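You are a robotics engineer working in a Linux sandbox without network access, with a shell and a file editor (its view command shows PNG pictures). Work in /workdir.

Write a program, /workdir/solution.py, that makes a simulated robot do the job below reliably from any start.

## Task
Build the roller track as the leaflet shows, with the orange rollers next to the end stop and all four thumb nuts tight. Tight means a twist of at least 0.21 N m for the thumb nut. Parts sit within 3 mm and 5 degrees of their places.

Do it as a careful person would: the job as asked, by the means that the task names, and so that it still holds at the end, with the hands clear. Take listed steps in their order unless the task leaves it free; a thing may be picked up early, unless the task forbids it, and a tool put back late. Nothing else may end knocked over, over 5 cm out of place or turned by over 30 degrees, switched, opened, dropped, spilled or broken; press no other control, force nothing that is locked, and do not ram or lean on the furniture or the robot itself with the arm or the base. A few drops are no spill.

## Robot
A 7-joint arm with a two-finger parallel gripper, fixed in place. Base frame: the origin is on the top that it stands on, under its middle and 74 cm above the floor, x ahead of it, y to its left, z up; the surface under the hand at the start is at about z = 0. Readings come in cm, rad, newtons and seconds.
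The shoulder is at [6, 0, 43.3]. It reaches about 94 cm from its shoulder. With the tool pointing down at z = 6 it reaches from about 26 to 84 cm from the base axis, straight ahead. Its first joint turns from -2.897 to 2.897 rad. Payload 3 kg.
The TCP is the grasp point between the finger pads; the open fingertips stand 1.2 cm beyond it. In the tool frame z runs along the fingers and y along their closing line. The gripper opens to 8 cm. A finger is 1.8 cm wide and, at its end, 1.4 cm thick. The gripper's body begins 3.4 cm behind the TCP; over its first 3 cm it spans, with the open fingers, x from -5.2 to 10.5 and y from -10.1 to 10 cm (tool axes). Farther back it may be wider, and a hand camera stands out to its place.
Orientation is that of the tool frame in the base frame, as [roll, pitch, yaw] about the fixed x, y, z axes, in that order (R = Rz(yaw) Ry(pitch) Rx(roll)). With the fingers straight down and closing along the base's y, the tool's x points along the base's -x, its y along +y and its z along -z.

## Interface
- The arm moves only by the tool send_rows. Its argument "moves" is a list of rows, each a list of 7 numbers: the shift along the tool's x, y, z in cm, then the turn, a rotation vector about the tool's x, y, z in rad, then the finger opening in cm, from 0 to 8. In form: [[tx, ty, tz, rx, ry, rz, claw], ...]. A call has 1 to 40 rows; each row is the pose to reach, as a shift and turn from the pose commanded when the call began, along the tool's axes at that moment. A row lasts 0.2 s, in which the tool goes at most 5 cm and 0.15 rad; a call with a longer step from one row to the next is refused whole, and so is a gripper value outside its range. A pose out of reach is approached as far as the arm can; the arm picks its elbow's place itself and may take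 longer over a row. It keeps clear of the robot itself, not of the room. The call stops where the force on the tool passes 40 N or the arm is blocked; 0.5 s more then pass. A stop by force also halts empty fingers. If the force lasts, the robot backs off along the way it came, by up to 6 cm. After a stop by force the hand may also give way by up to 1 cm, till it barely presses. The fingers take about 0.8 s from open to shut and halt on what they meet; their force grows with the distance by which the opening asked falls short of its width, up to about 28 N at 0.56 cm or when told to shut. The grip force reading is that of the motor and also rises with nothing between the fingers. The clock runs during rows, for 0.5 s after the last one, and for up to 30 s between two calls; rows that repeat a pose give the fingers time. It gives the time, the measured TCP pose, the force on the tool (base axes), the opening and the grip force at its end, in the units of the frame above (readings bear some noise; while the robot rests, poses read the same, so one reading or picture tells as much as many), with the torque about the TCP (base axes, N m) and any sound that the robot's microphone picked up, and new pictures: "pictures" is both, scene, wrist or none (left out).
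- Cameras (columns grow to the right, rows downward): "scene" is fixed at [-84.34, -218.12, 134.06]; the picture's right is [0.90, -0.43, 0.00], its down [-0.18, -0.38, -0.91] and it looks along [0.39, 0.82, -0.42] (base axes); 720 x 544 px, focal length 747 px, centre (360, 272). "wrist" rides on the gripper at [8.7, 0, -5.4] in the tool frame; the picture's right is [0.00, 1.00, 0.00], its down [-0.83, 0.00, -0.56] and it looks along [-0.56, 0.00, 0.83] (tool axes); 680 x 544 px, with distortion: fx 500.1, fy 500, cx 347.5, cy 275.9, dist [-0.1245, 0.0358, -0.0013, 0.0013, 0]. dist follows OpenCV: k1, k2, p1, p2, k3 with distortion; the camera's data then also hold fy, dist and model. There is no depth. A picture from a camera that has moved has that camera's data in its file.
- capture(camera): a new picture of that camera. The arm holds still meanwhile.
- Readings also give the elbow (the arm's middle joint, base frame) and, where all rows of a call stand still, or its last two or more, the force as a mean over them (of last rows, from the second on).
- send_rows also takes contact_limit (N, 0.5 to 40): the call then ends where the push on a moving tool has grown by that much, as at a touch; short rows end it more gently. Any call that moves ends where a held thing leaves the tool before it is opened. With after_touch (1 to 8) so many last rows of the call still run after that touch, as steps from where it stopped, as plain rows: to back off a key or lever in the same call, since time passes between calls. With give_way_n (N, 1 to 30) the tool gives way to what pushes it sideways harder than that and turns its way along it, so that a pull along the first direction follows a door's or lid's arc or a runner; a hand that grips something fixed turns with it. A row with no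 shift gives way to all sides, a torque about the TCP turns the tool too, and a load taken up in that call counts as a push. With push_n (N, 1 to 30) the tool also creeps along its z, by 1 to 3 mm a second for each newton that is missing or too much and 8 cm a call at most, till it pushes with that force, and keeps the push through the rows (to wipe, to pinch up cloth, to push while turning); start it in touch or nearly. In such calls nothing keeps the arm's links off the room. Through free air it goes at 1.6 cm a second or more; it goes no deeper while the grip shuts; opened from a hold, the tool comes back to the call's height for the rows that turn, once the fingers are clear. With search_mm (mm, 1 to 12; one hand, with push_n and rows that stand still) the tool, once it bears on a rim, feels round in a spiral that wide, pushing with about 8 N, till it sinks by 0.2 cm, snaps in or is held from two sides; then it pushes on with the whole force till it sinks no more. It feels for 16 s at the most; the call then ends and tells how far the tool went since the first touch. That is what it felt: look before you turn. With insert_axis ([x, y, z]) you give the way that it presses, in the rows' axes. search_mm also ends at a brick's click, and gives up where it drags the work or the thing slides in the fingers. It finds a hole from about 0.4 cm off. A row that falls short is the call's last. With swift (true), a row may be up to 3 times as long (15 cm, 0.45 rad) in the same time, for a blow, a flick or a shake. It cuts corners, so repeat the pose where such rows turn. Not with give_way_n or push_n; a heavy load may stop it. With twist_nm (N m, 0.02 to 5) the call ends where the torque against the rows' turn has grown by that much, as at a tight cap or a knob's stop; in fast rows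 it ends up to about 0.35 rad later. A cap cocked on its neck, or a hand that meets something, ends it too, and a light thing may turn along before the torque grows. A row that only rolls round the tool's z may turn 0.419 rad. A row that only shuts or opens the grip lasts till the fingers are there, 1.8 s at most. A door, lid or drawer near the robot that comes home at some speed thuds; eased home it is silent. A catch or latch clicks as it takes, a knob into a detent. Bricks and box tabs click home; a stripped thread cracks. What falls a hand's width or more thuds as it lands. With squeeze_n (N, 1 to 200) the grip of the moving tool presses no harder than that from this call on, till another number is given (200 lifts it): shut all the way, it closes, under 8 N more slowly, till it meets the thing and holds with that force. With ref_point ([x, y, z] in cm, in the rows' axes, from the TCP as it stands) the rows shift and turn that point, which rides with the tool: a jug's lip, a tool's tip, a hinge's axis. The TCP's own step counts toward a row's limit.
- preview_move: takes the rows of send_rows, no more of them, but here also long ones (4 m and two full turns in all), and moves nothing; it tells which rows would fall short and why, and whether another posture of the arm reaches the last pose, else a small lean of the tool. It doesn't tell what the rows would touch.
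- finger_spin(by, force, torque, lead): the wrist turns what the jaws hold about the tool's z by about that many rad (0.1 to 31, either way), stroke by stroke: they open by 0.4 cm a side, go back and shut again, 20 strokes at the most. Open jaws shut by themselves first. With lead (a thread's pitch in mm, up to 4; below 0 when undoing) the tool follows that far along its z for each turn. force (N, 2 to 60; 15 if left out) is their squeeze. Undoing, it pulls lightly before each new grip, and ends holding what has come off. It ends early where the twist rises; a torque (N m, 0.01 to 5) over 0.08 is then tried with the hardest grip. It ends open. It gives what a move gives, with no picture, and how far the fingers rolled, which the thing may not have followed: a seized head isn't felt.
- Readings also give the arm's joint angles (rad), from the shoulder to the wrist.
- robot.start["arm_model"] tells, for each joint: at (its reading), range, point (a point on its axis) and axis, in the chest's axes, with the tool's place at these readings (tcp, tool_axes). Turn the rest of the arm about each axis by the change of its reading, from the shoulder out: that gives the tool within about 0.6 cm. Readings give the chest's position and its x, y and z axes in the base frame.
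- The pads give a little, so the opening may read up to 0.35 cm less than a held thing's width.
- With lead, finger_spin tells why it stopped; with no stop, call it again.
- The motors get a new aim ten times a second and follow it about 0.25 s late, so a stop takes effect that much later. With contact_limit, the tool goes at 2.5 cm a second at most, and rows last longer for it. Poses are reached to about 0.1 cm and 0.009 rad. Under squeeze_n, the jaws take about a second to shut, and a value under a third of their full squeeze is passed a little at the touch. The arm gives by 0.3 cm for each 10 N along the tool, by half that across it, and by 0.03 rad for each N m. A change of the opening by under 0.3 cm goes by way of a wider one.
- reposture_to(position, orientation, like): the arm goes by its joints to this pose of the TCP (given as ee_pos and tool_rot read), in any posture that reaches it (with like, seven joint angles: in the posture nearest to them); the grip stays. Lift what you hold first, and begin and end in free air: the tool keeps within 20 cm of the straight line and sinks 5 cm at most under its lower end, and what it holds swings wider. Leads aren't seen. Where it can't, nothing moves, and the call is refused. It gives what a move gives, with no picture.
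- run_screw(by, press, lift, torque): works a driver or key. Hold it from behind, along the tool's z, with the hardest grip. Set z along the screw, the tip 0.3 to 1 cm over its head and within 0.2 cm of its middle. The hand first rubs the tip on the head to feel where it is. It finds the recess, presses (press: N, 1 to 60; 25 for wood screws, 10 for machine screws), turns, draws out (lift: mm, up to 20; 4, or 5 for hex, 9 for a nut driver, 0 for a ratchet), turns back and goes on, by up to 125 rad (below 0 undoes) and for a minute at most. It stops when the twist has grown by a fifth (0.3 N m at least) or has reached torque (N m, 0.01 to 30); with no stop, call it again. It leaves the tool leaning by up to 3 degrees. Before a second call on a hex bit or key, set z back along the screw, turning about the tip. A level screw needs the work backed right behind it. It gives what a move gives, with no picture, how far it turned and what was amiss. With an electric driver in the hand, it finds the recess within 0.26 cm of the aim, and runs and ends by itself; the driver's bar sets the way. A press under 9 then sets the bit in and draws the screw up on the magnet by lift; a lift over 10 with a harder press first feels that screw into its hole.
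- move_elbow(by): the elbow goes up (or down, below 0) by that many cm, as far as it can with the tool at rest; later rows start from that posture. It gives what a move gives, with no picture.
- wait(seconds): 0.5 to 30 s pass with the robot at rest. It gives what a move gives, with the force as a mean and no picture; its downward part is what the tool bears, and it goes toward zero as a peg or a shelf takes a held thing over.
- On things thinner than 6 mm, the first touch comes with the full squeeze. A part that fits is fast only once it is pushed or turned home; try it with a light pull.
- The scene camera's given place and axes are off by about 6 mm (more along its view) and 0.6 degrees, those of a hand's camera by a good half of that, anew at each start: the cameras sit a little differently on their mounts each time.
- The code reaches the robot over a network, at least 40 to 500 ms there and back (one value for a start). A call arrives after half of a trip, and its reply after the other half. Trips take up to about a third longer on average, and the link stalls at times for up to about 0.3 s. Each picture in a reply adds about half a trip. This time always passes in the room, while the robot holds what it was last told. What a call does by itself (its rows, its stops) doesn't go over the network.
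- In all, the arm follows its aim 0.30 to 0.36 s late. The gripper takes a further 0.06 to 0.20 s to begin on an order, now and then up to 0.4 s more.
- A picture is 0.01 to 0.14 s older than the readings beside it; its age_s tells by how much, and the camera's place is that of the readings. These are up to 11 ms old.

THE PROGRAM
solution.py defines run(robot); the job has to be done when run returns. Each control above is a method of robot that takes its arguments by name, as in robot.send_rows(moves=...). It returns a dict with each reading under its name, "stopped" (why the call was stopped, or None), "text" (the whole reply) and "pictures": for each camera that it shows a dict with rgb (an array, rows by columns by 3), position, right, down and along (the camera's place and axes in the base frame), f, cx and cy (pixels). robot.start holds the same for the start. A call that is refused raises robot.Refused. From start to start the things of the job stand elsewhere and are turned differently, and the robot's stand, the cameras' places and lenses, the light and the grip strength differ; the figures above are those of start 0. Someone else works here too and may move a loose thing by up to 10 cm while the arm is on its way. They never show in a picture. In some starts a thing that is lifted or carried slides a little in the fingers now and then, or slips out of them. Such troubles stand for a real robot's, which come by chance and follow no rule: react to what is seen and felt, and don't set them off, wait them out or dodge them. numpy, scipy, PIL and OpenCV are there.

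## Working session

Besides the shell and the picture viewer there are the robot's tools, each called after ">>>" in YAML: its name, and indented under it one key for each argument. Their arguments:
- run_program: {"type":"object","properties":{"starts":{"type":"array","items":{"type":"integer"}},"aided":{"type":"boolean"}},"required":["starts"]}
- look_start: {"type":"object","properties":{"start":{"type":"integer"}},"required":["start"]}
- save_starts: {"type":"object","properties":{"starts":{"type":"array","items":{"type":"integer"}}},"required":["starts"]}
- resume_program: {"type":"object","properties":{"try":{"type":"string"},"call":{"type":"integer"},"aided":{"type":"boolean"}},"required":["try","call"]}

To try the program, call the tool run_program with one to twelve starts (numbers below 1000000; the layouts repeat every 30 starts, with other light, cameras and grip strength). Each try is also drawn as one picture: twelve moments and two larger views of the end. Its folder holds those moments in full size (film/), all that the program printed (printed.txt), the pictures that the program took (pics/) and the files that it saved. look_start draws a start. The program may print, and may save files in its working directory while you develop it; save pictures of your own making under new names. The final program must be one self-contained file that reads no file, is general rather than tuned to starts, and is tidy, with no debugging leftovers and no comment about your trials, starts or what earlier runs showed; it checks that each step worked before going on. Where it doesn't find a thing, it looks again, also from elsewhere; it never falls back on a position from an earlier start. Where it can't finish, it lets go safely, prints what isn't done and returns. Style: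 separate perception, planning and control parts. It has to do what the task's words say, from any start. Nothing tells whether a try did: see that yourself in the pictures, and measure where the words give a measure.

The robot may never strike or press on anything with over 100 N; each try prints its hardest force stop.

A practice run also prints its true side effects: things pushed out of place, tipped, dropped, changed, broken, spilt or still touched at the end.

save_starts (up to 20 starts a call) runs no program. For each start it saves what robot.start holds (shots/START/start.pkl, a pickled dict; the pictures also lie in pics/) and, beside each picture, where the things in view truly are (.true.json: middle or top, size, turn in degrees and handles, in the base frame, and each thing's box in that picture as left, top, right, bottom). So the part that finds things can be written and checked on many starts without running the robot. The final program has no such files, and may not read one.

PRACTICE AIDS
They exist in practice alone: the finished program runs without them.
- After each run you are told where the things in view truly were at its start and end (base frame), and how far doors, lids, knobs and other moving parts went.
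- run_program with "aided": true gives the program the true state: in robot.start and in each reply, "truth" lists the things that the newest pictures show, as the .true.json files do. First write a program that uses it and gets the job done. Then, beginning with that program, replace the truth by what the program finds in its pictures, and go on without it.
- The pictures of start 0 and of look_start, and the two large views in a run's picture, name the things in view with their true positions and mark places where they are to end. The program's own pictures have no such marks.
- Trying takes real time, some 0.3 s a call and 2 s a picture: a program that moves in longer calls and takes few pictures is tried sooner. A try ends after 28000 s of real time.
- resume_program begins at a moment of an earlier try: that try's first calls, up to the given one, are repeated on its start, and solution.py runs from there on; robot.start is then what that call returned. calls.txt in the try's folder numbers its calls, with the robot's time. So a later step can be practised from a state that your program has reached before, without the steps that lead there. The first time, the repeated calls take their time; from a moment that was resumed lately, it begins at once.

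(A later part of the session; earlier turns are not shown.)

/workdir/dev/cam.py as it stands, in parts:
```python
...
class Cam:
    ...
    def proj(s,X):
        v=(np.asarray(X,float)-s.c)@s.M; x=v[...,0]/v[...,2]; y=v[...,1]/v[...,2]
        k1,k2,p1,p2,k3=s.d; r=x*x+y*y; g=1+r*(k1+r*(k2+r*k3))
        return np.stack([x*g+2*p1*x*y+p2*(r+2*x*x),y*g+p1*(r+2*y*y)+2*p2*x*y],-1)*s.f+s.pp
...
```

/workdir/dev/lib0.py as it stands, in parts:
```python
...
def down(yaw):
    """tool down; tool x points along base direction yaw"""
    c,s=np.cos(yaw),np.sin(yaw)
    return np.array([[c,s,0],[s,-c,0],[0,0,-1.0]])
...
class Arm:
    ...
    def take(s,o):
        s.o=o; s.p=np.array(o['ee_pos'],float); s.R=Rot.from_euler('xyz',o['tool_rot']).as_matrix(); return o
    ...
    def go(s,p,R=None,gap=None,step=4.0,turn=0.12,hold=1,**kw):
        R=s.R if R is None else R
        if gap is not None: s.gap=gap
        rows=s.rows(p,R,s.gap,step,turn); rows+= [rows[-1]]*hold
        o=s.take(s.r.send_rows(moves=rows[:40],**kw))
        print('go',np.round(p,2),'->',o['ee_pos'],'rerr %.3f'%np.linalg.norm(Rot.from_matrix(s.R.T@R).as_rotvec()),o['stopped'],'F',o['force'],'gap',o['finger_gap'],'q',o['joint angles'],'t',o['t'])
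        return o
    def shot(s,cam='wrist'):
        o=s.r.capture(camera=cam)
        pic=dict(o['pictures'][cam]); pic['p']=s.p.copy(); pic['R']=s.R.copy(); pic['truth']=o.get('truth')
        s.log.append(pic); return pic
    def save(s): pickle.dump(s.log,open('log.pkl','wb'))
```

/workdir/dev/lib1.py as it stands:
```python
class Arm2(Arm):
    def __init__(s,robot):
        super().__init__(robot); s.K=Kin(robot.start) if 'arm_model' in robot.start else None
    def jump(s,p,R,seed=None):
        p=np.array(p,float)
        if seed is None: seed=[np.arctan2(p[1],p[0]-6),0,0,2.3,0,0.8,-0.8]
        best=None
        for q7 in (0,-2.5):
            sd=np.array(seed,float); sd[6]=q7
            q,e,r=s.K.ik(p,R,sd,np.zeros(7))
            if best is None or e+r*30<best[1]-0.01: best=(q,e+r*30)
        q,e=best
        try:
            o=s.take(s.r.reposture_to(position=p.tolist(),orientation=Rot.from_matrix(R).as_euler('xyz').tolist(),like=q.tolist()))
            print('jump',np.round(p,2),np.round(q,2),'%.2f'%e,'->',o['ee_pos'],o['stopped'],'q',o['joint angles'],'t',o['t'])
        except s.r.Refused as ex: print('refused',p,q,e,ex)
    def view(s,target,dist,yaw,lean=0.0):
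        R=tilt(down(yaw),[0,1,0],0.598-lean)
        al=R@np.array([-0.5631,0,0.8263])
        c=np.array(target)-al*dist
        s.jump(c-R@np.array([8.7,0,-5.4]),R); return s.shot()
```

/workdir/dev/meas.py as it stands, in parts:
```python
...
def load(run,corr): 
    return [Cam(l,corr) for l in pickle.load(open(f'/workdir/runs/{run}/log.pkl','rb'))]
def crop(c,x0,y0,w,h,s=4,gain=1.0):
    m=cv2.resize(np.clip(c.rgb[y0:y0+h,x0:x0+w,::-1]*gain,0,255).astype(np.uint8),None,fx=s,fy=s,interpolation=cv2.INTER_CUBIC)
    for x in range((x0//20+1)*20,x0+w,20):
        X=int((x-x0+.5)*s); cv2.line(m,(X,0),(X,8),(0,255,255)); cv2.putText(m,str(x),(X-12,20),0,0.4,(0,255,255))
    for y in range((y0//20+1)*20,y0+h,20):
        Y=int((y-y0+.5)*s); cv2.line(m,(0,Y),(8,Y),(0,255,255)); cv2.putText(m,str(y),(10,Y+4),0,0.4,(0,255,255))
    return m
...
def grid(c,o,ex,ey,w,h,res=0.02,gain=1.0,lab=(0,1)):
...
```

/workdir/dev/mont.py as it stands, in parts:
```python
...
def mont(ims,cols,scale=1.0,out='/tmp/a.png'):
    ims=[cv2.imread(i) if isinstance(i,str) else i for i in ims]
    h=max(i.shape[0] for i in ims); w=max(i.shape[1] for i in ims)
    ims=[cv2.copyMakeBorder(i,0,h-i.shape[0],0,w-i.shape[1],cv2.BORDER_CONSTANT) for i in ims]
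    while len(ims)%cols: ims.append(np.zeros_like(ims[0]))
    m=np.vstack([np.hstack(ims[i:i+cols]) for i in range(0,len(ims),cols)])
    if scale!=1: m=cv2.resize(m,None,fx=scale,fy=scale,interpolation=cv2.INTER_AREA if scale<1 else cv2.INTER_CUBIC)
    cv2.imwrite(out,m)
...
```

View /tmp/a.png

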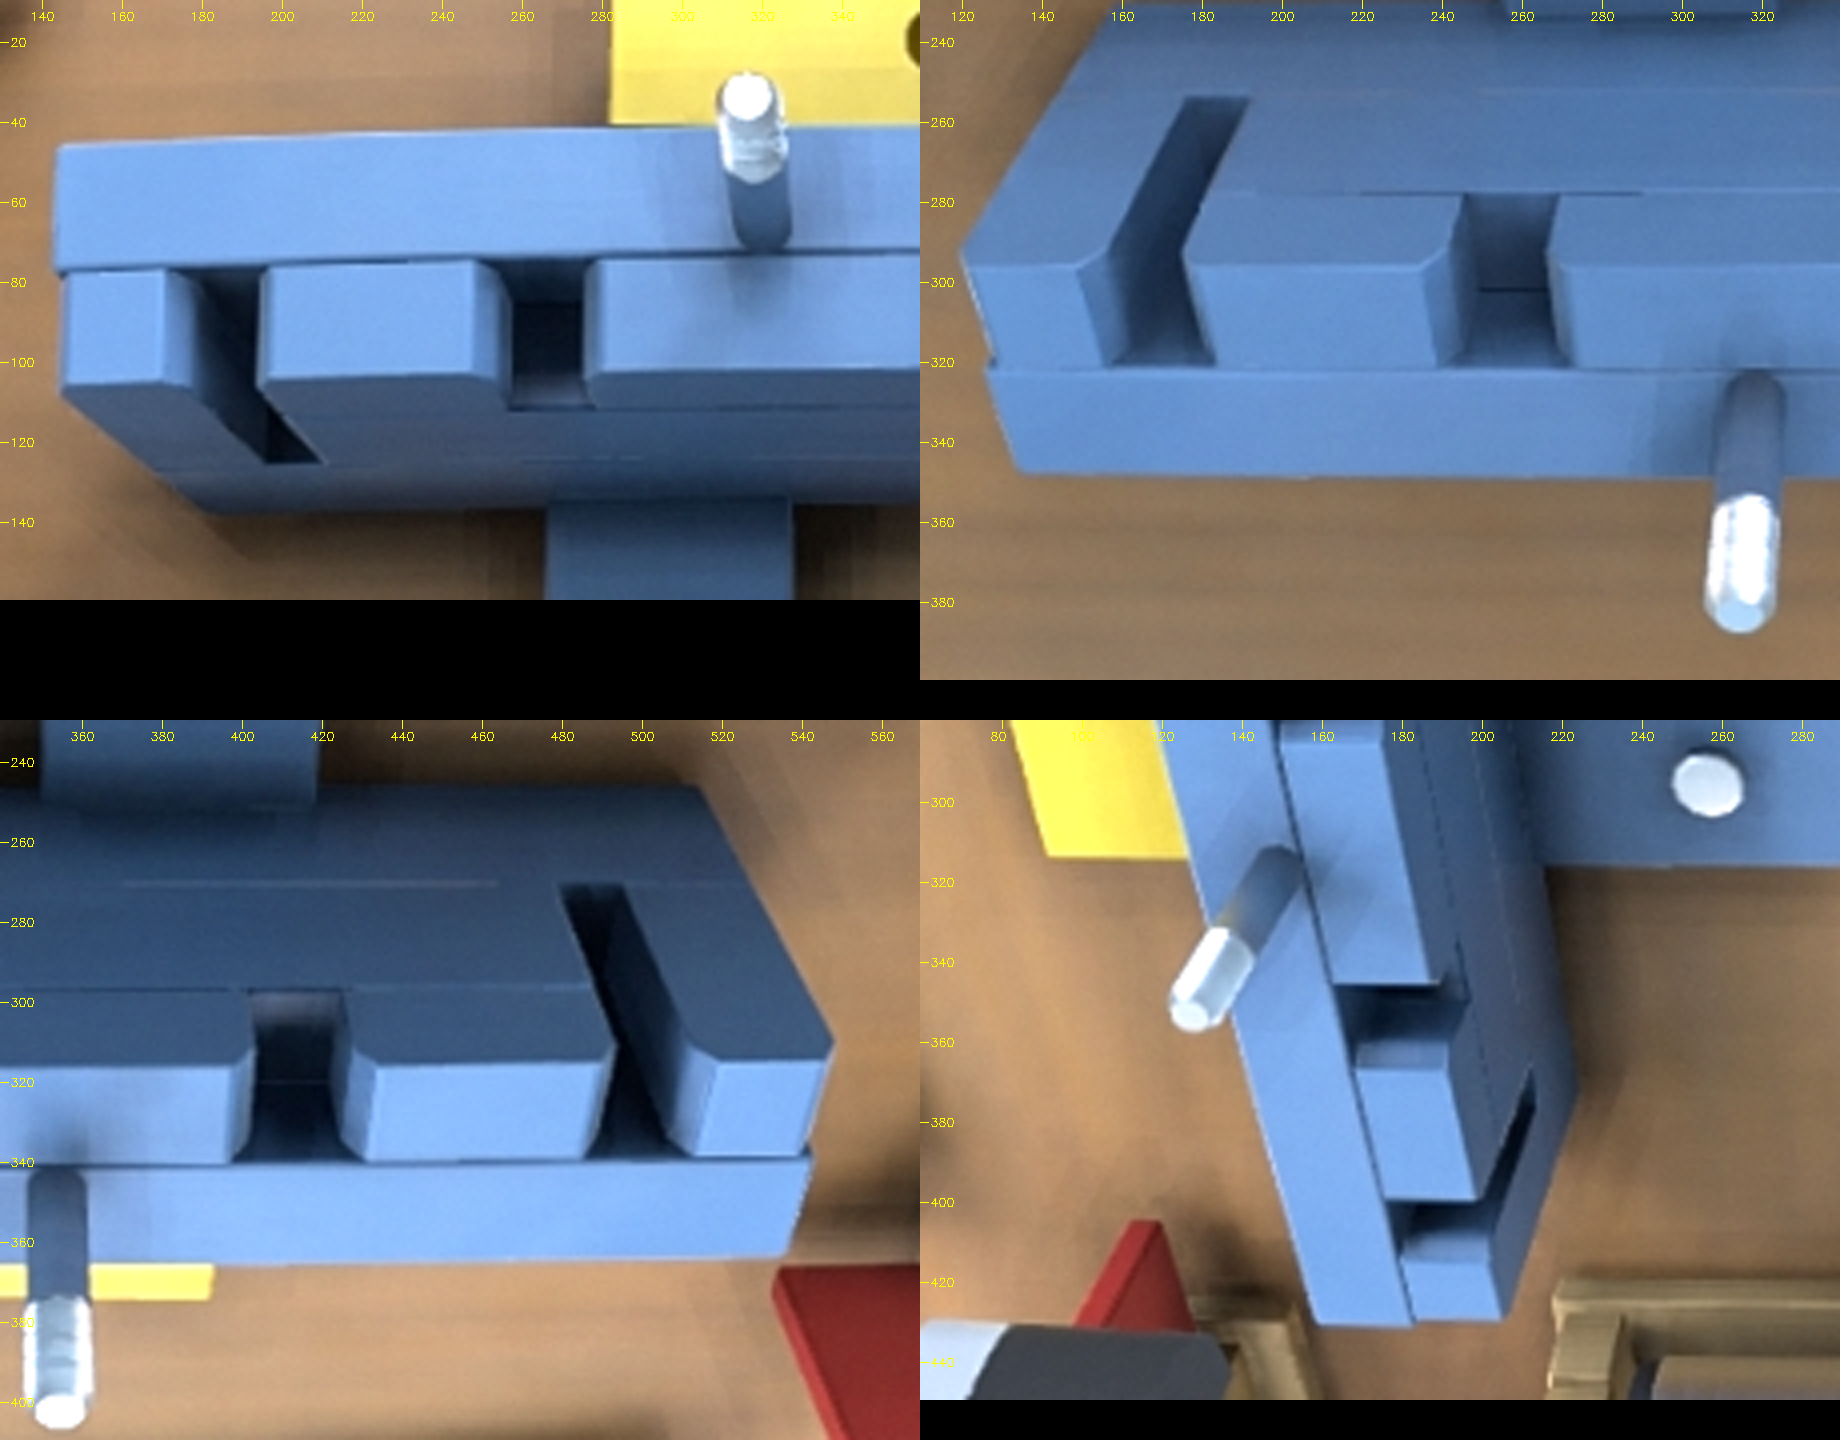

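```bash
cd /workdir; python3 -c "
from dev.meas import *
C=load('005_start3',np.load('/tmp/corr3.npy'))
P=lambda n,o: print(n,*tri(C,o))
a=lambda x,y:(130+x/4-.5,10+y/4-.5)
c=lambda x,y:(340+x/4-.5,230+(y-720)/4-.5)
d=lambda x,y:(60+(x-920)/4-.5,280+(y-720)/4-.5)
P('outer top corner',[(8,a(57,146)),(10,c(788,1254)),(7,d(1315,1324))])
P('comb inner top corner',[(8,a(61,384)),(10,c(815,1060)),(7,d(1505,1319))])
P('comb end chamfer bottom',[(8,a(61,394)),(10,c(833,1041))])
P('inner bottom corner',[(8,a(206,513)),(10,c(698,787)),(7,d(1577,1090))])
P('stud top',[(8,a(747,95)),(10,c(62,1411)),(7,d(1192,1016))])
P('slot bottom',[(8,a(322,463)),(10,c(561,885))])
P('slot bottom2',[(8,a(264,463)),(10,c(621,885))])
P('slot top',[(8,a(163,383)),(10,c(719,1062))])
P('slot top2',[(8,a(269,379)),(10,c(600,1064))])
P('slot cham2',[(8,a(257,384)),(10,c(617,1043))])
P('notch bottom',[(8,a(510,409)),(10,c(340,991))])
P('notch bottom2',[(8,a(584,407)),(10,c(250,991))])
P('notch top',[(8,a(473,375)),(10,c(378,1065))])
P('notch top2',[(8,a(599,371)),(10,c(228,1067))])
P('wall inner top',[(8,a(53,268)),(10,c(814,1161)),(7,d(1413,1326))])
P('cross',[(8,a(548,503)),(10,c(316,803))])
mont([grid(C[8],[30,-36,5],[0,1,0],[1,0,0],18,20,0.022),grid(C[13],[30,-3,5],[0,1,0],[1,0,0],18,20,0.022)],2)
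"
```

```text
outer top corner [ 30.13 -34.05   4.82] [[-0.0, -0.7], [-0.1, -0.2], [0.4, 0.0]]
comb inner top corner [ 32.77 -33.78   4.95] [[2.3, 0.2], [2.4, -0.3], [-0.5, 0.3]]
comb end chamfer bottom [ 32.77 -33.96   4.68] [[0.4, -0.1], [0.4, 0.0]]
inner bottom corner [ 32.72 -34.    -0.07] [[0.3, -0.5], [0.1, -0.3], [0.2, 0.1]]
stud top [ 31.27 -26.63   7.74] [[0.8, 0.1], [0.6, -0.3], [-0.2, 0.3]]
slot bottom [ 32.77 -31.93   2.02] [[0.2, -0.0], [0.2, 0.0]]
slot bottom2 [ 32.74 -32.6    1.98] [[0.7, -0.1], [0.7, 0.0]]
slot top [ 32.81 -32.75   5.02] [[0.4, -0.1], [0.5, 0.0]]
slot top2 [ 32.8  -31.64   5.02] [[0.7, -0.1], [0.8, 0.0]]
slot cham2 [ 32.7  -31.91   4.58] [[0.4, -0.0], [0.4, 0.0]]
notch bottom [ 32.78 -29.38   3.85] [[0.7, -0.0], [0.8, 0.0]]
notch bottom2 [ 32.77 -28.55   3.83] [[1.6, 0.1], [1.8, 0.2]]
notch top [ 32.81 -29.56   5.01] [[0.4, -0.0], [0.5, 0.0]]
notch top2 [ 32.79 -28.23   5.02] [[1.7, 0.1], [1.8, 0.2]]
wall inner top [ 31.5  -33.99   4.91] [[0.6, -0.5], [0.2, -0.7], [-0.1, 0.4]]
cross [ 32.88 -29.52   0.55] [[0.1, -0.0], [0.1, 0.0]]
```

View /tmp/a.png

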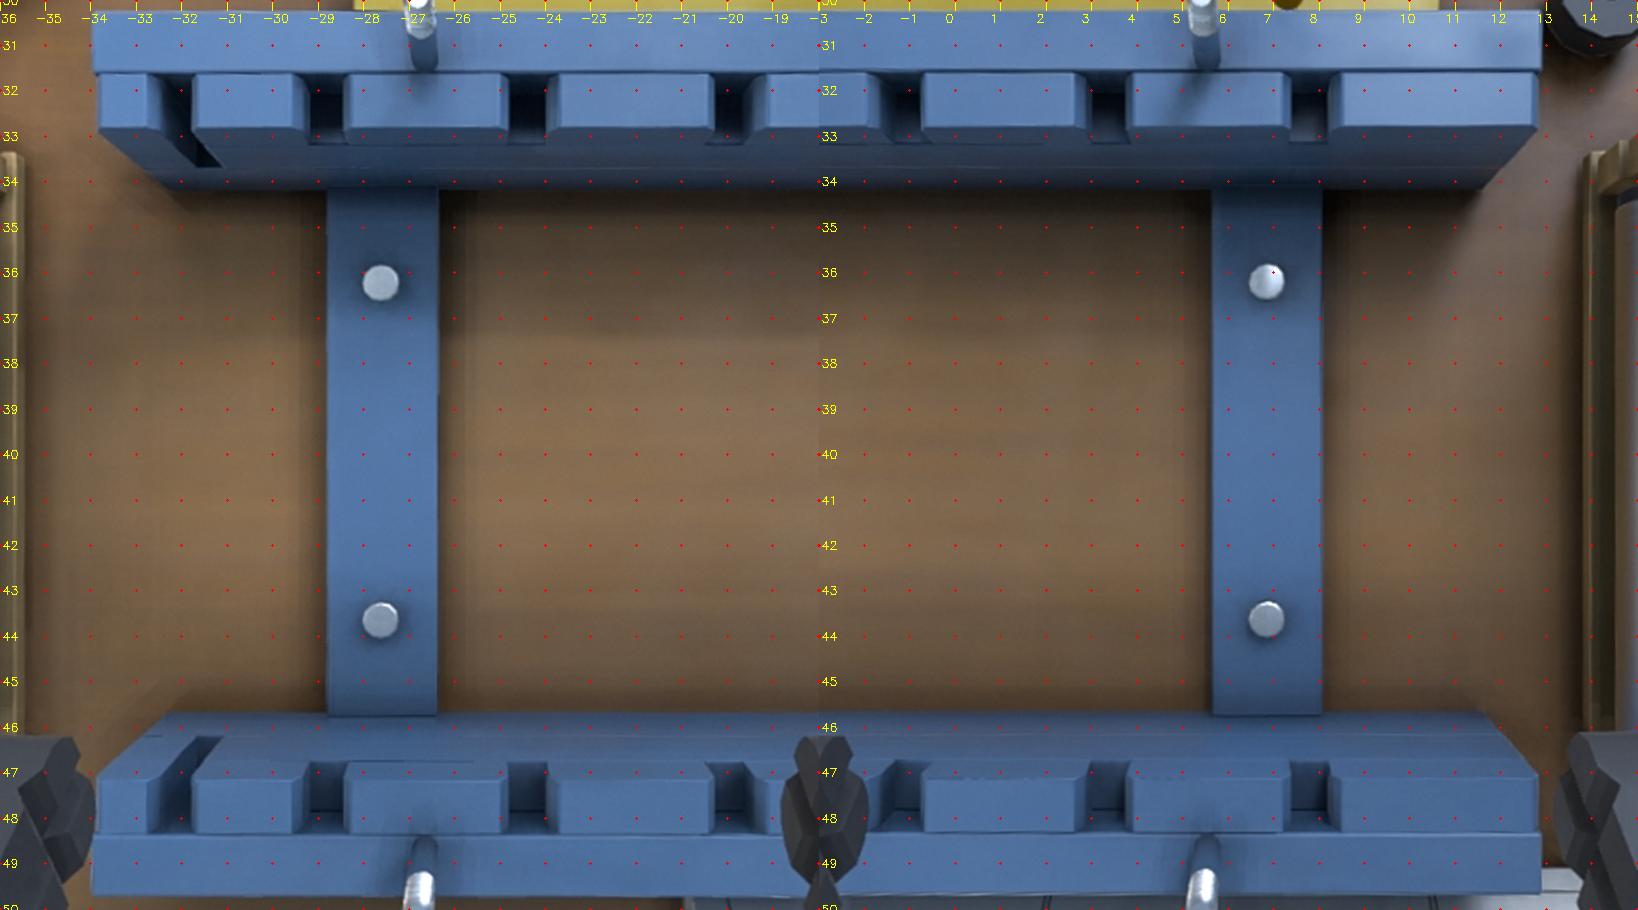

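```bash
cd /workdir; python3 -c "
from dev.meas import *
C=load('005_start3',np.load('/tmp/corr3.npy'))
P=lambda n,o: print(n,*tri(C,o))
b=lambda i,x,y:(i,((x-648*((i-9)%3))/.9,(y-489.6*((i-9)//3))/.9))
a=lambda i,x,y:(i,((x-612*(i%3))/.9,(y-489.6*(i//3))/.9))
P('plate corner top',[b(11,1641,340),b(12,579,826)])
P('plate corner bot',[b(11,1638,313),b(12,563,800)])
for z in (9.5,10,):print('other corner',C[12].onz(b(12,170,829)[1],z), C[12].onz(b(12,210,975)[1],z))
print('pedestal',C[11].onz(b(11,1520,294)[1],0),C[11].onz(b(11,1455,309)[1],0),C[11].onz(b(11,1580,311)[1],0),C[12].onz(b(12,405,785)[1],0),C[12].onz(b(12,345,799)[1],0),C[12].onz(b(12,465,799)[1],0))
print('table edge',C[11].onz(b(11,1700,414)[1],0),C[12].onz(b(12,150,905)[1],0))
print('wall left',C[0].onz(a(0,575,200)[1],0),C[12].onz(b(12,10,870)[1],0), 'back',C[9].onz(b(9,300,484)[1],0),C[15].onz(b(15,600,1075)[1],0))
print('leaflet foot',C[15].onz(b(15,324,995)[1],0),C[15].onz(b(15,535,1062)[1],0),C[0].onz(a(0,278,377)[1],0),C[2].onz(a(2,1556,379)[1],0),C[9].onz(b(9,388,465)[1],0),C[15].onz(b(15,238,1280)[1],0))
P('leaf top corner',[b(15,328,1466),(15,(328/.9,(1466-979.2)/.9))]) if 0 else None
r=C[15].ray(b(15,328,1466)[1]); print([C[15].onz(b(15,328,1466)[1],z) for z in (26.5,)])
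mont([crop(C[6],100,70,200,170,4,1.2),crop(C[4],240,90,300,260,3,1.2)[:680],crop(C[5],500,410,180,134,5,2.0),crop(C[13],480,0,200,170,4,1.5)],2)
"
```

```text
plate corner top [ 14.58 -12.96  10.14] [[0.0, 0.3], [-0.0, -0.3]]
plate corner bot [ 14.76 -12.87   7.06] [[0.0, 0.1], [-0.0, -0.1]]
other corner [14.09 21.75  9.5 ] [-10.85  22.04   9.5 ]
other corner [14.61 21.53 10.  ] [-9.86 21.8  10.  ]
pedestal [10.91 -1.01  0.  ] [8.7  6.44 0.  ] [ 8.54 -7.25  0.  ] [10.8  -0.05  0.  ] [8.91 6.2  0.  ] [ 8.7  -6.92  0.  ]
table edge [-10.27 -22.59   0.  ] [-10.56  31.88   0.  ]
wall left [35.56 49.45  0.  ] [-4.04 49.63  0.  ] back [ 74.02 -26.77   0.  ] [77.19 23.12  0.  ]
leaflet foot [51.33 21.91  0.  ] [70.57 22.18  0.  ] [51.45 22.21  0.  ] [ 51.57 -19.74   0.  ] [ 71.01 -19.57   0.  ] [ 52.1  -20.71   0.  ]
[array([61.56, -9.32, 26.5 ])]
```

View /tmp/a.png

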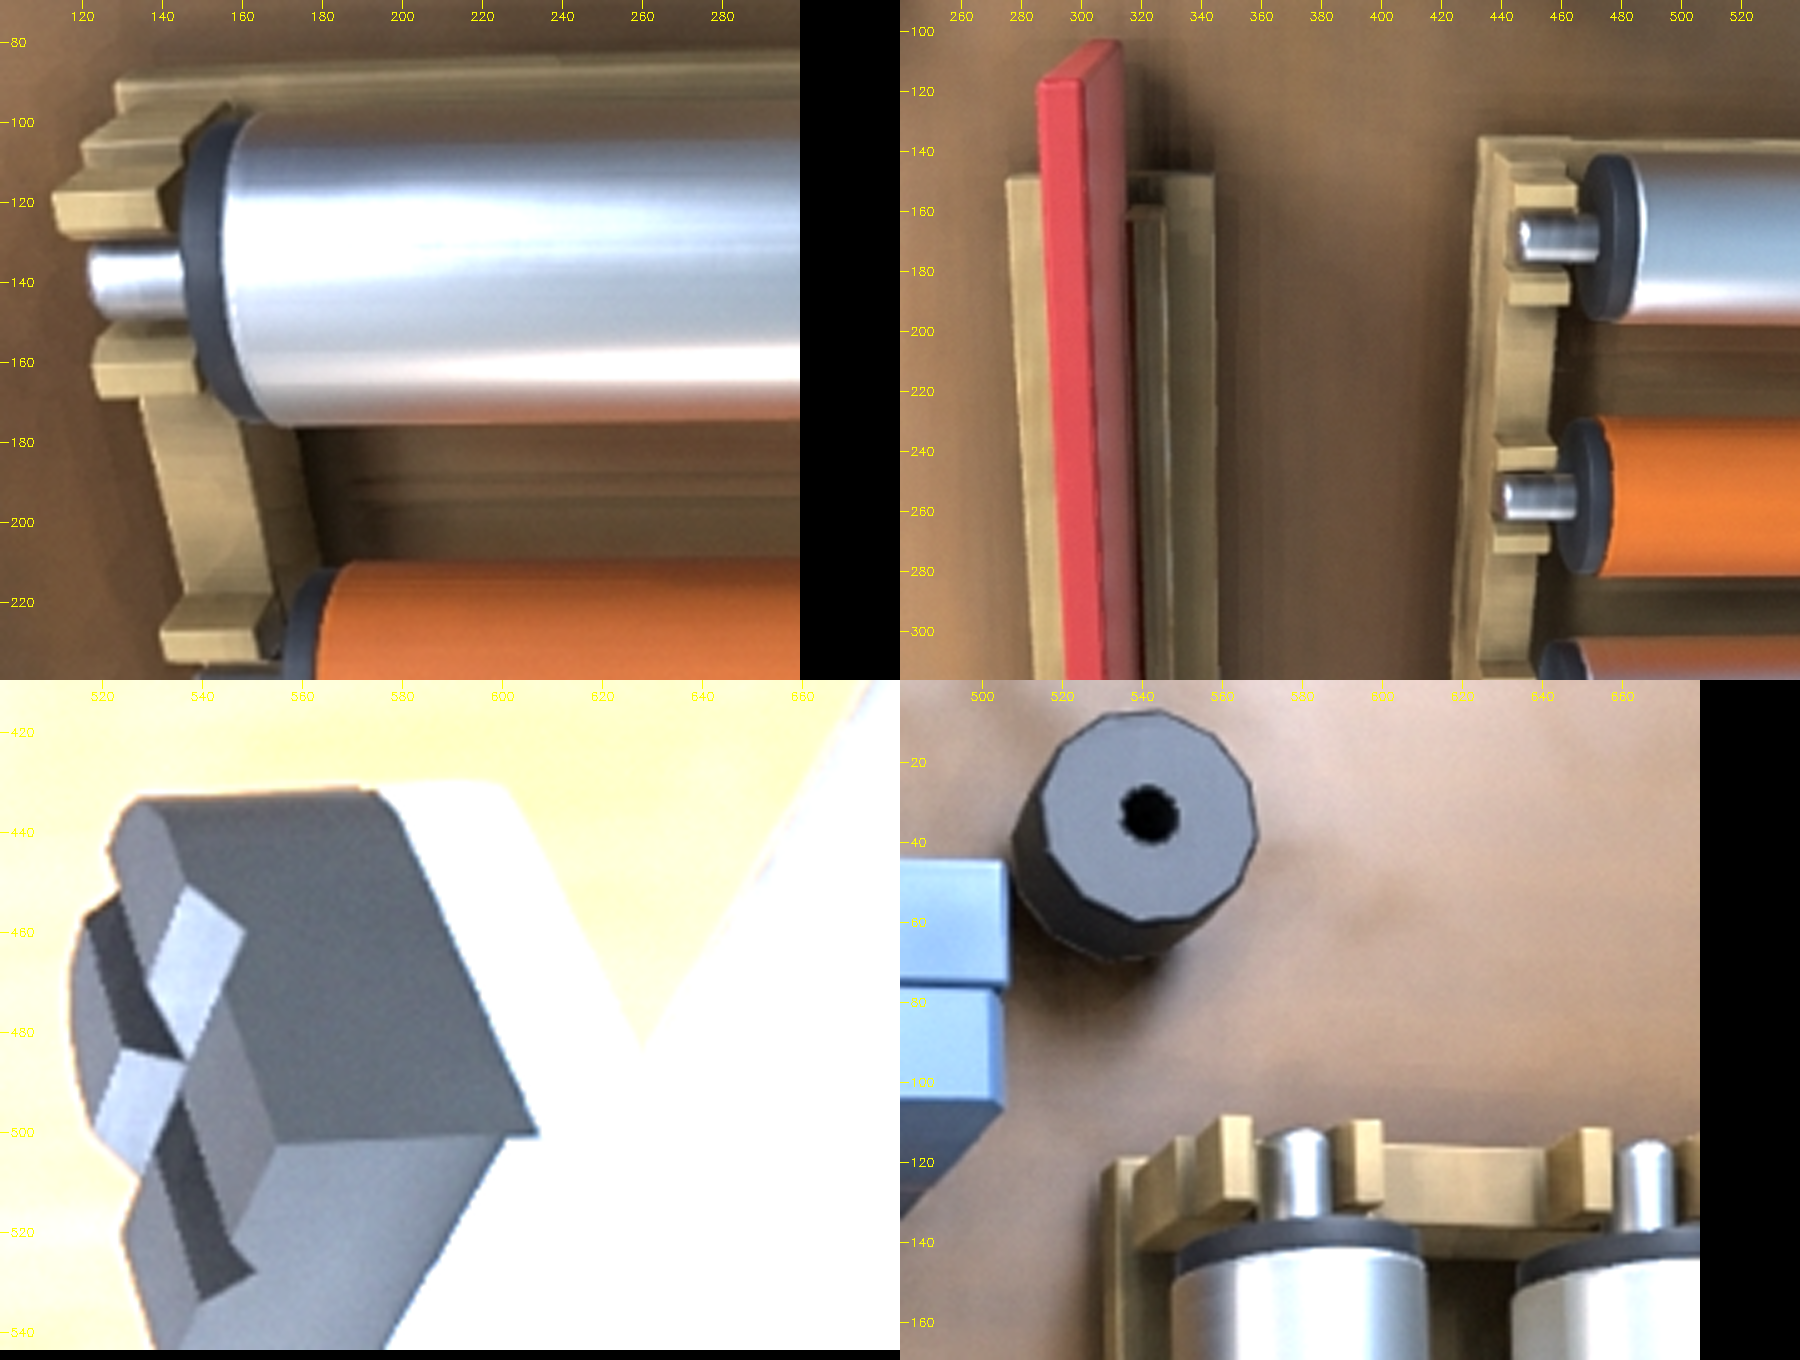

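```bash
cd /workdir; cat dev/lib0.py dev/kin.py dev/lib1.py > solution.py; cat >> solution.py <<'E'
def run(robot):
    a=Arm2(robot); pi=np.pi
    for yaw in (pi,pi/2,0.3,-pi/2):
        a.jump([42,-22,30],down(yaw)); a.shot('scene')
    a.jump([42,-22,25],down(pi)); 
    a.go(a.p,gap=0); a.shot(); a.shot('scene')
    a.go(a.p,gap=2.8); a.shot()
    D=down(pi)
    for t in ([40,-22,15],[40,-22,15],[40,-22,15],[40.1,-22,15],[40.1,-21.9,15],[40.1,-21.9,15],[40.1,-21.9,14],[40.1,-21.9,13],[40,0,13],[40,0,13],[40,0,13],[40,0,10],[40,0,10]):
        o=a.go(t,D); print('   ',o['tool_rot'])
    print(o['text'])
    o=robot.wait(seconds=1); print(o['text'])
    print(robot.preview_move(moves=[[10,0,0,0,0,0,3],[15,0,0,0,0,0,3]]))
    a.save()
E
```

```text
(no output)
```

>>> run_program:
  starts: [13]

```text
start 13: the program ran to its end; ended at 40 s after 29 calls; force stops 0; side effects: none; picture: runs/006_start13/film.png
truly, at the start (base frame, cm): steel roller middle [40.5, 59.7, 2.4], turned -90.0 degrees; steel roller middle [40.5, 50.9, 2.4], turned -90.0 degrees; steel roller middle [40.5, 46.3, 2.4], turned -90.0 degrees; steel roller middle [40.5, 42.1, 2.4], turned -90.0 degrees; steel roller middle [40.5, -14.3, 2.4], turned -90.0 degrees; steel roller middle [40.5, -23.1, 2.4], turned -90.0 degrees; steel roller middle [40.5, -27.5, 2.4], turned -90.0 degrees; brake roller middle [40.5, 55.1, 2.4], turned -90.0 degrees; brake roller middle [40.5, -18.9, 2.4], turned -90.0 degrees; red end stop middle [25.5, -19.6, 4.4], turned 0.0 degrees; yellow guide bar middle [26.5, 11.6, 0.9], turned -83.0 degrees; thumb nut middle [27.5, 61.0, 0.8], turned 139.0 degrees; thumb nut middle [35.2, 34.3, 0.8], turned -91.0 degrees; thumb nut middle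 [25.3, 38.9, 0.8], turned -179.0 degrees; track leaflet middle [60.9, 16.7, 13.3], turned -92.0 degrees
truly, at the end (base frame, cm): steel roller middle [40.5, 59.7, 2.4], turned -90.0 degrees; steel roller middle [40.5, 50.9, 2.4], turned -90.0 degrees; steel roller middle [40.5, 46.3, 2.4], turned -90.0 degrees; steel roller middle [40.5, 42.1, 2.4], turned -90.0 degrees; steel roller middle [40.5, -14.3, 2.4], turned -90.0 degrees; steel roller middle [40.5, -23.1, 2.4], turned -90.0 degrees; steel roller middle [40.5, -27.5, 2.4], turned -90.0 degrees; brake roller middle [40.5, 55.1, 2.4], turned -90.0 degrees; brake roller middle [40.5, -18.9, 2.4], turned -90.0 degrees; red end stop middle [25.5, -19.6, 4.4], turned 0.0 degrees; yellow guide bar middle [26.5, 11.6, 0.9], turned -83.0 degrees; thumb nut middle [27.5, 61.0, 0.8], turned 139.0 degrees; thumb nut middle [35.2, 34.3, 0.8], turned -91.0 degrees; thumb nut middle [25.3, 38.9, 0.8], turned -179.0 degrees; track leaflet middle [60.9, 16.7, 13.3], turned -92.0 degrees
40.1 -21.9  14. ] -> [40.06, -21.88, 14.06] rerr 0.008 None F [0.6, -0.2, 0.1] gap 2.83 q [-0.67, 0.293, 0.077, 2.676, -0.082, 0.175, -0.517] t 30.4
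    [3.134, 0.003, 3.141]
go [ 40.1 -21.9  13. ] -> [40.02, -21.97, 12.99] rerr 0.001 None F [0.3, 0.3, 0.7] gap 2.83 q [-0.642, 0.332, 0.045, 2.667, -0.106, 0.147, -0.494] t 31.6
    [-3.141, -0.001, 3.141]
go [40  0 13] -> [40.11, 0.04, 12.54] rerr 0.002 None F [0.0, 0.4, 0.4] gap 2.83 q [-0.009, 0.274, 0.0, 2.852, -0.042, 0.017, 0.033] t 33.8
    [-3.14, -0.001, 3.141]
go [40  0 13] -> [40.03, 0.06, 13.14] rerr 0.001 None F [-0.3, -0.7, 0.2] gap 2.83 q [-0.014, 0.246, 0.005, 2.861, -0.042, 0.037, 0.031] t 34.9
    [-3.141, -0.001, 3.141]
go [40  0 13] -> [40.0, -0.04, 13.14] rerr 0.001 None F [1.0, 0.2, -0.2] gap 2.83 q [-0.017, 0.246, 0.005, 2.862, -0.042, 0.035, 0.03] t 36.0
    [-3.141, -0.001, 3.141]
go [40  0 10] -> [40.11, 0.01, 9.91] rerr 0.001 None F [0.2, 1.0, 1.5] gap 2.83 q [-0.003, 0.386, -0.007, 2.819, -0.044, -0.063, 0.033] t 37.1
    [-3.141, -0.001, 3.141]
go [40  0 10] -> [39.89, 0.0, 10.0] rerr 0.001 None F [0.5, 0.0, -0.2] gap 2.83 q [-0.002, 0.38, -0.009, 2.826, -0.044, -0.065, 0.033] t 38.2
    [-3.141, -0.001, 3.141]
t: 38.2
ee_pos: [39.89, 0.0, 10.0]
tool_rot: [-3.141, -0.001, 3.141]
force: [0.5, 0.0, -0.2]
torque: [0.01, 0.03, 0.03]
finger_gap: 2.83
finger_force: 0.2
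joint angles: [-0.002, 0.38, -0.009, 2.826, -0.044, -0.065, 0.033]
elbow: [25.48, -0.21, 69.71]
joints allow a turn about the tool's z of: [2.967, -4.712]
chest position: [-0.01, 0.0, 43.31]
chest axes: [[1.0, 0.0, 0.0], [0.0, 1.0, 0.0], [0.0, 0.0, 1.0]]
t: 39.8
ee_pos: [39.89, 0.0, 10.0]
tool_rot: [-3.141, -0.001, 3.141]
force: [-0.1, -0.1, -0.1]
mean force: [-0.02, 0.16, -0.08]
torque: [0.02, -0.02, 0.03]
finger_gap: 2.83
finger_force: 0.1
joint angles: [-0.002, 0.38, -0.009, 2.826, -0.044, -0.065, 0.033]
elbow: [25.48, -0.21, 69.71]
chest position: [-0.01, 0.0, 43.31]
chest axes: [[1.0, 0.0, 0.0], [0.0, 1.0, 0.0], [0.0, 0.0, 1.0]]
{'stopped': None, 'text': "would fall short: row 2 (row 2: the arm would meet the robot's body; short by 2.5 cm and 0.0 rad; no clear posture reaches the last pose from here; it does with the tool turned by [0.0, 0.262, 0.0] rad about the base axes)", 'would fall short': "row 2 (row 2: the arm would meet the robot's body; short by 2.5 cm and 0.0 rad; no clear posture reaches the last pose from here; it does with the tool turned by [0.0, 0.262, 0.0] rad about the base axes)", 'pictures': {}}
```

```bash
cd /workdir; grep -v "^ " runs/006_start13/printed.txt | cut -c1-100 | sed -n 6,18p; python3 -c "
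from dev.meas import *
L=pickle.load(open('runs/006_start13/log.pkl','rb')); C=[Cam(l) for l in L]
out=[]
for i in range(4):
    u=C[i].proj(L[i]['p']+[0,0,10]); x0,y0=int(u[0])-140,max(0,int(u[1])-130)
    m=crop(C[i],x0,y0,280,250,3,1.2)
    p,R=L[i]['p'],L[i]['R']
    for z in (-3.4,-6.4):
        q=C[i].proj(p+np.array([[-3.2,-10.1,z],[3.2,-10.1,z],[3.2,10,z],[-3.2,10,z]])@R.T)
        cv2.polylines(m,[((q-[x0,y0]+.5)*3).astype(np.int32)],True,(0,0,255))
    for t in ([0,0,0],[8.7,0,-5.4],[-5.2,0,-5],[0,0,-10],[0,0,-20.7]):
        q=C[i].proj(p+R@t); cv2.circle(m,tuple(((q-[x0,y0]+.5)*3).astype(int).tolist()),3,(0,255,0),-1)
    out.append(m)
mont(out,2)
"
```

```text
go [ 42.   -21.99  24.97] -> [42.01, -21.99, 24.96] rerr 0.002 None F [-0.4, -0.1, -0.6] gap 0.0 q [
go [ 42.01 -21.99  24.96] -> [42.0, -21.99, 24.96] rerr 0.002 None F [0.4, -0.2, 0.4] gap 2.83 q [-0
go [ 40 -22  15] -> [39.95, -21.92, 14.82] rerr 0.003 None F [0.0, -0.7, 0.0] gap 2.83 q [-0.658, 0.
go [ 40 -22  15] -> [39.96, -22.06, 15.11] rerr 0.002 None F [0.4, 0.3, -0.2] gap 2.83 q [-0.663, 0.
go [ 40 -22  15] -> [40.06, -21.95, 14.99] rerr 0.012 None F [0.4, 0.5, -0.4] gap 2.83 q [-0.658, 0.
go [ 40.1 -22.   15. ] -> [40.17, -22.03, 15.08] rerr 0.002 None F [0.1, -0.5, -0.6] gap 2.83 q [-0.
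go [ 40.1 -21.9  15. ] -> [40.12, -21.9, 15.05] rerr 0.003 None F [-0.7, 0.6, -0.5] gap 2.83 q [-0.6
go [ 40.1 -21.9  15. ] -> [40.15, -21.9, 14.97] rerr 0.002 None F [-0.2, 0.0, -0.1] gap 2.83 q [-0.6
go [ 40.1 -21.9  14. ] -> [40.06, -21.88, 14.06] rerr 0.008 None F [0.6, -0.2, 0.1] gap 2.83 q [-0.6
go [ 40.1 -21.9  13. ] -> [40.02, -21.97, 12.99] rerr 0.001 None F [0.3, 0.3, 0.7] gap 2.83 q [-0.64
go [40  0 13] -> [40.11, 0.04, 12.54] rerr 0.002 None F [0.0, 0.4, 0.4] gap 2.83 q [-0.009, 0.274, 0
go [40  0 13] -> [40.03, 0.06, 13.14] rerr 0.001 None F [-0.3, -0.7, 0.2] gap 2.83 q [-0.014, 0.246,
go [40  0 13] -> [40.0, -0.04, 13.14] rerr 0.001 None F [1.0, 0.2, -0.2] gap 2.83 q [-0.017, 0.246, 
```

View /tmp/a.png

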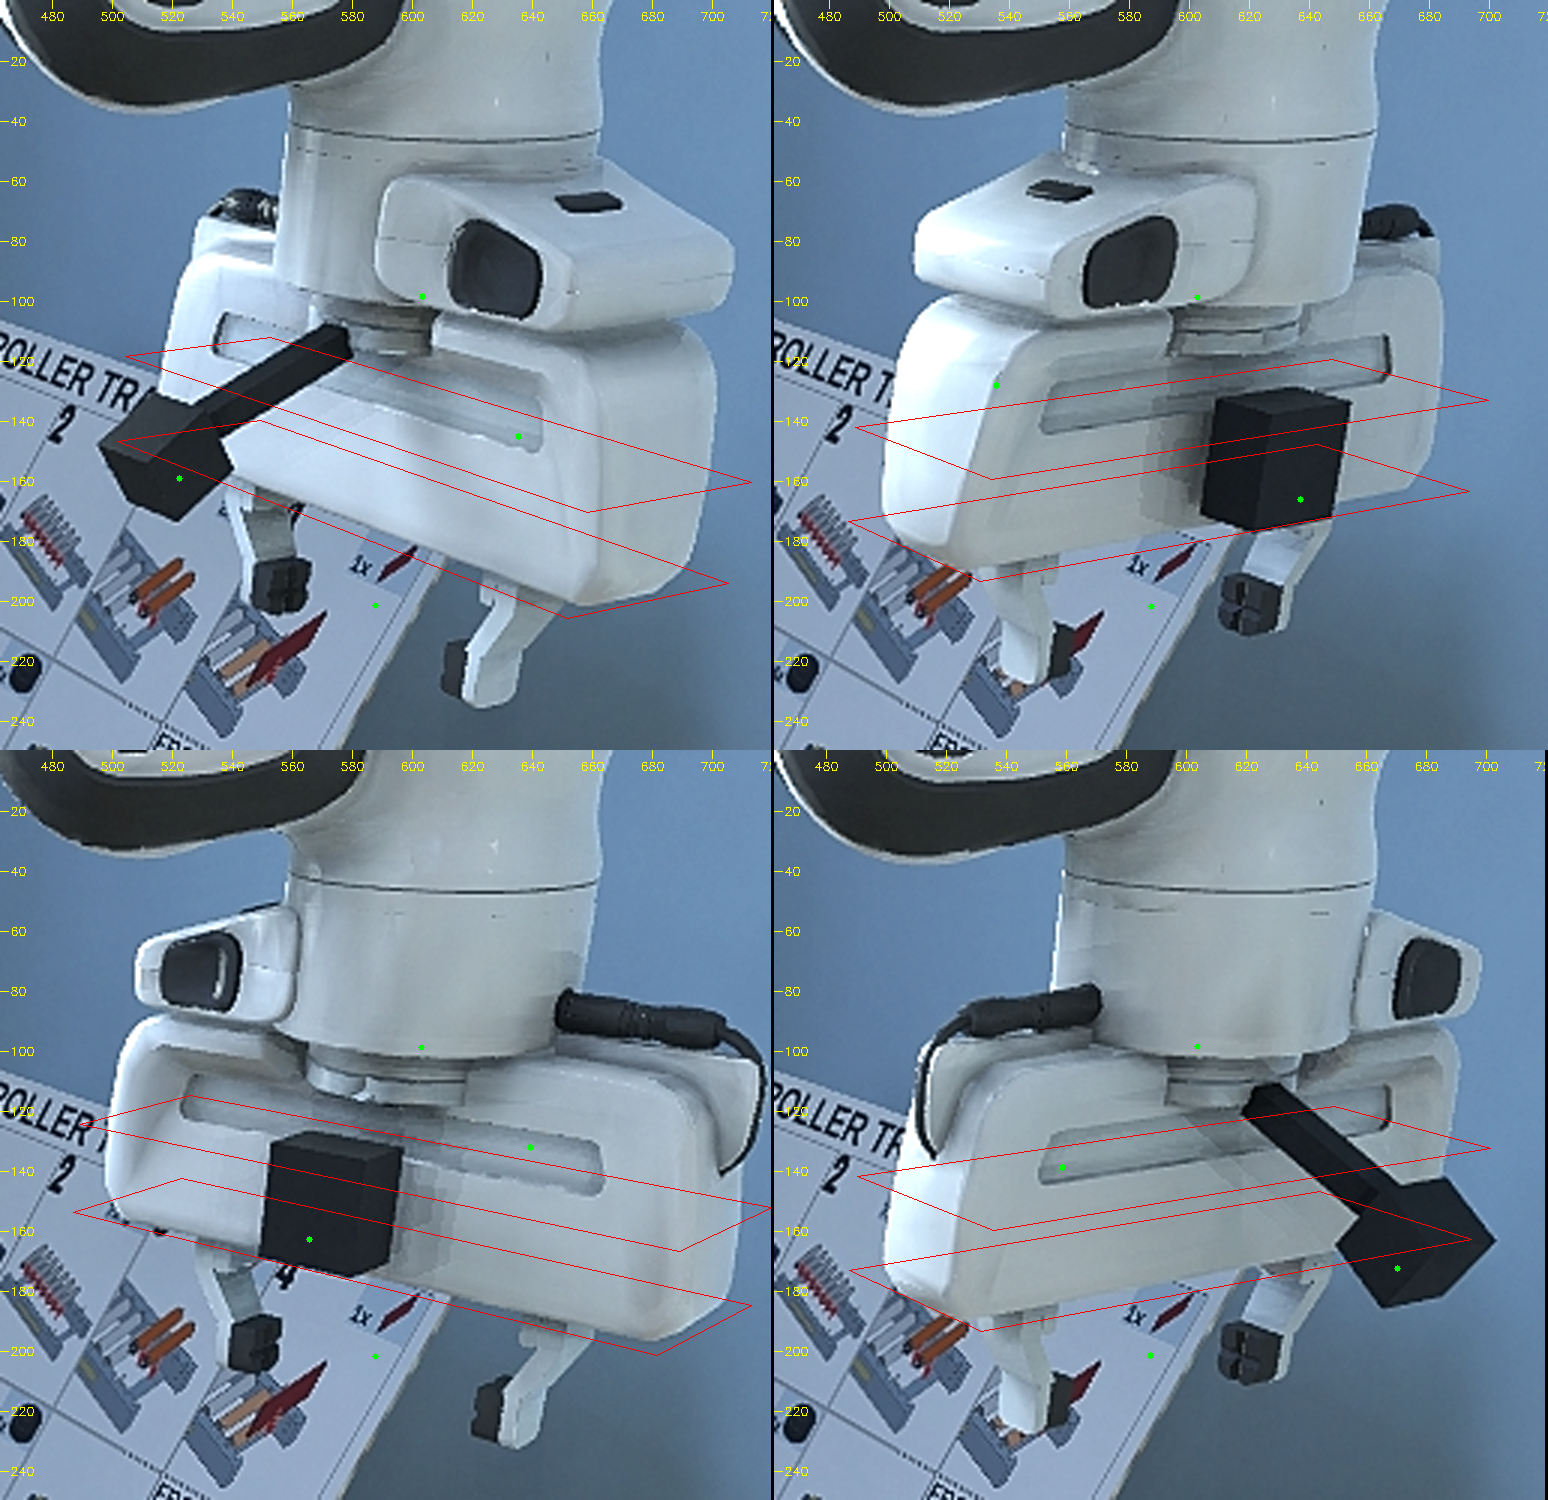

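```bash
cd /workdir; cat > dev/lib2.py <<'E'
class Arm3(Arm2):
    def go(s,p,R=None,gap=None,step=4.0,turn=0.12,hold=1,tag='',**kw):
        R=s.R if R is None else R
        if gap is not None: s.gap=gap
        rows=s.rows(p,R,s.gap,step,turn); rows+= [rows[-1]]*hold
        o=s.take(s.r.send_rows(moves=rows[:40],**kw))
        extra=[l for l in o['text'].split('\n') if l.split(':')[0] not in('t','ee_pos','tool_rot','force','torque','finger_gap','finger_force','joint angles','elbow','chest position','chest axes','mean force',"joints allow a turn about the tool's z of")]
        print(tag,np.round(p,2),'e',np.round(s.p-p,2),'r%.3f'%np.linalg.norm(Rot.from_matrix(s.R.T@R).as_rotvec()),'F',o.get('mean force',o['force']),'T',o['torque'],'g',o['finger_gap'],o['finger_force'],'t',o['t'],extra or '')
        return o
    def fine(s,p,R,tag='fine',n=3):
        for k in range(n):
            s.go(p,R,tag=tag)
            if np.linalg.norm((s.p-p)[:2])<0.06: break
    def grip(s,gap,n=5,**kw):
        s.gap=gap
        o=s.take(s.r.send_rows(moves=[[0,0,0,0,0,0,gap]]*n,**kw)); print('grip',o['ee_pos'],o.get('mean force'),o['torque'],o['finger_gap'],o['finger_force'],o['stopped']); return o
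E
cat dev/lib0.py dev/kin.py dev/lib1.py dev/lib2.py > solution.py; cat >> solution.py <<'E'
def run(robot):
    a=Arm3(robot); pi=np.pi; D=down(pi); A=np.array
    a.jump([40.5,17,20],D)
    for k,(ys,yn,dx) in enumerate([(17.1,7.85,0),(21.4,3.25,0.2)]):
        a.go(A([40.45,ys,12]),D,gap=3.1)
        a.fine(A([40.45,ys,5.5]),D); a.shot()
        a.go(A([40.45,ys,2.4]),D,step=0.5,contact_limit=8,tag='down')
        a.grip(0); a.shot()
        a.go(A([40.45,ys,12]),D,tag='lift'); a.grip(0,3); a.shot()
        a.go(A([39.95,yn,12]),D)
        a.fine(A([39.95+dx,yn,6.2]),D); a.shot()
        a.go(A([39.95+dx,yn,4.0]),D,step=0.3,contact_limit=6,tag='insert'); a.shot()
        a.grip(3.2); 
        a.go(A([39.95,yn,12]),D,tag='up')
    # end stop
    S=down(-pi/2)
    a.go(A([38,-20,22]),D); a.go(A([25.5,-44.6,18]),S,gap=3); a.fine(A([25.45,-44.6,10]),S); a.shot()
    a.go(A([25.45,-44.6,7.1]),S,step=.5,contact_limit=8); a.grip(0); a.shot()
    a.go(A([25.45,-44.6,17]),S,tag='lift'); a.grip(0,3)
    a.go(A([39.95,-32.25,17]),D); a.fine(A([39.95,-32.25,12.3]),D); a.shot()
    a.go(A([39.95,-32.25,8.2]),D,step=.3,contact_limit=6,tag='insert'); a.shot(); a.grip(2)
    a.go(A([39.95,-32.25,20]),D,gap=0)
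    # leaflet
    a.go(A([48,1,16]),D); a.go(A([48,1,7.5]),D); a.shot('scene')
    a.go(A([53,1,7.5]),D,step=.3,contact_limit=3,tag='poke'); a.shot('scene')
    a.go(A([55,1,7.5]),D,step=.3,contact_limit=3,tag='poke'); a.shot('scene')
    a.go(A([45,1,16]),D); a.shot()
    a.save()
E
```

```text
(no output)
```

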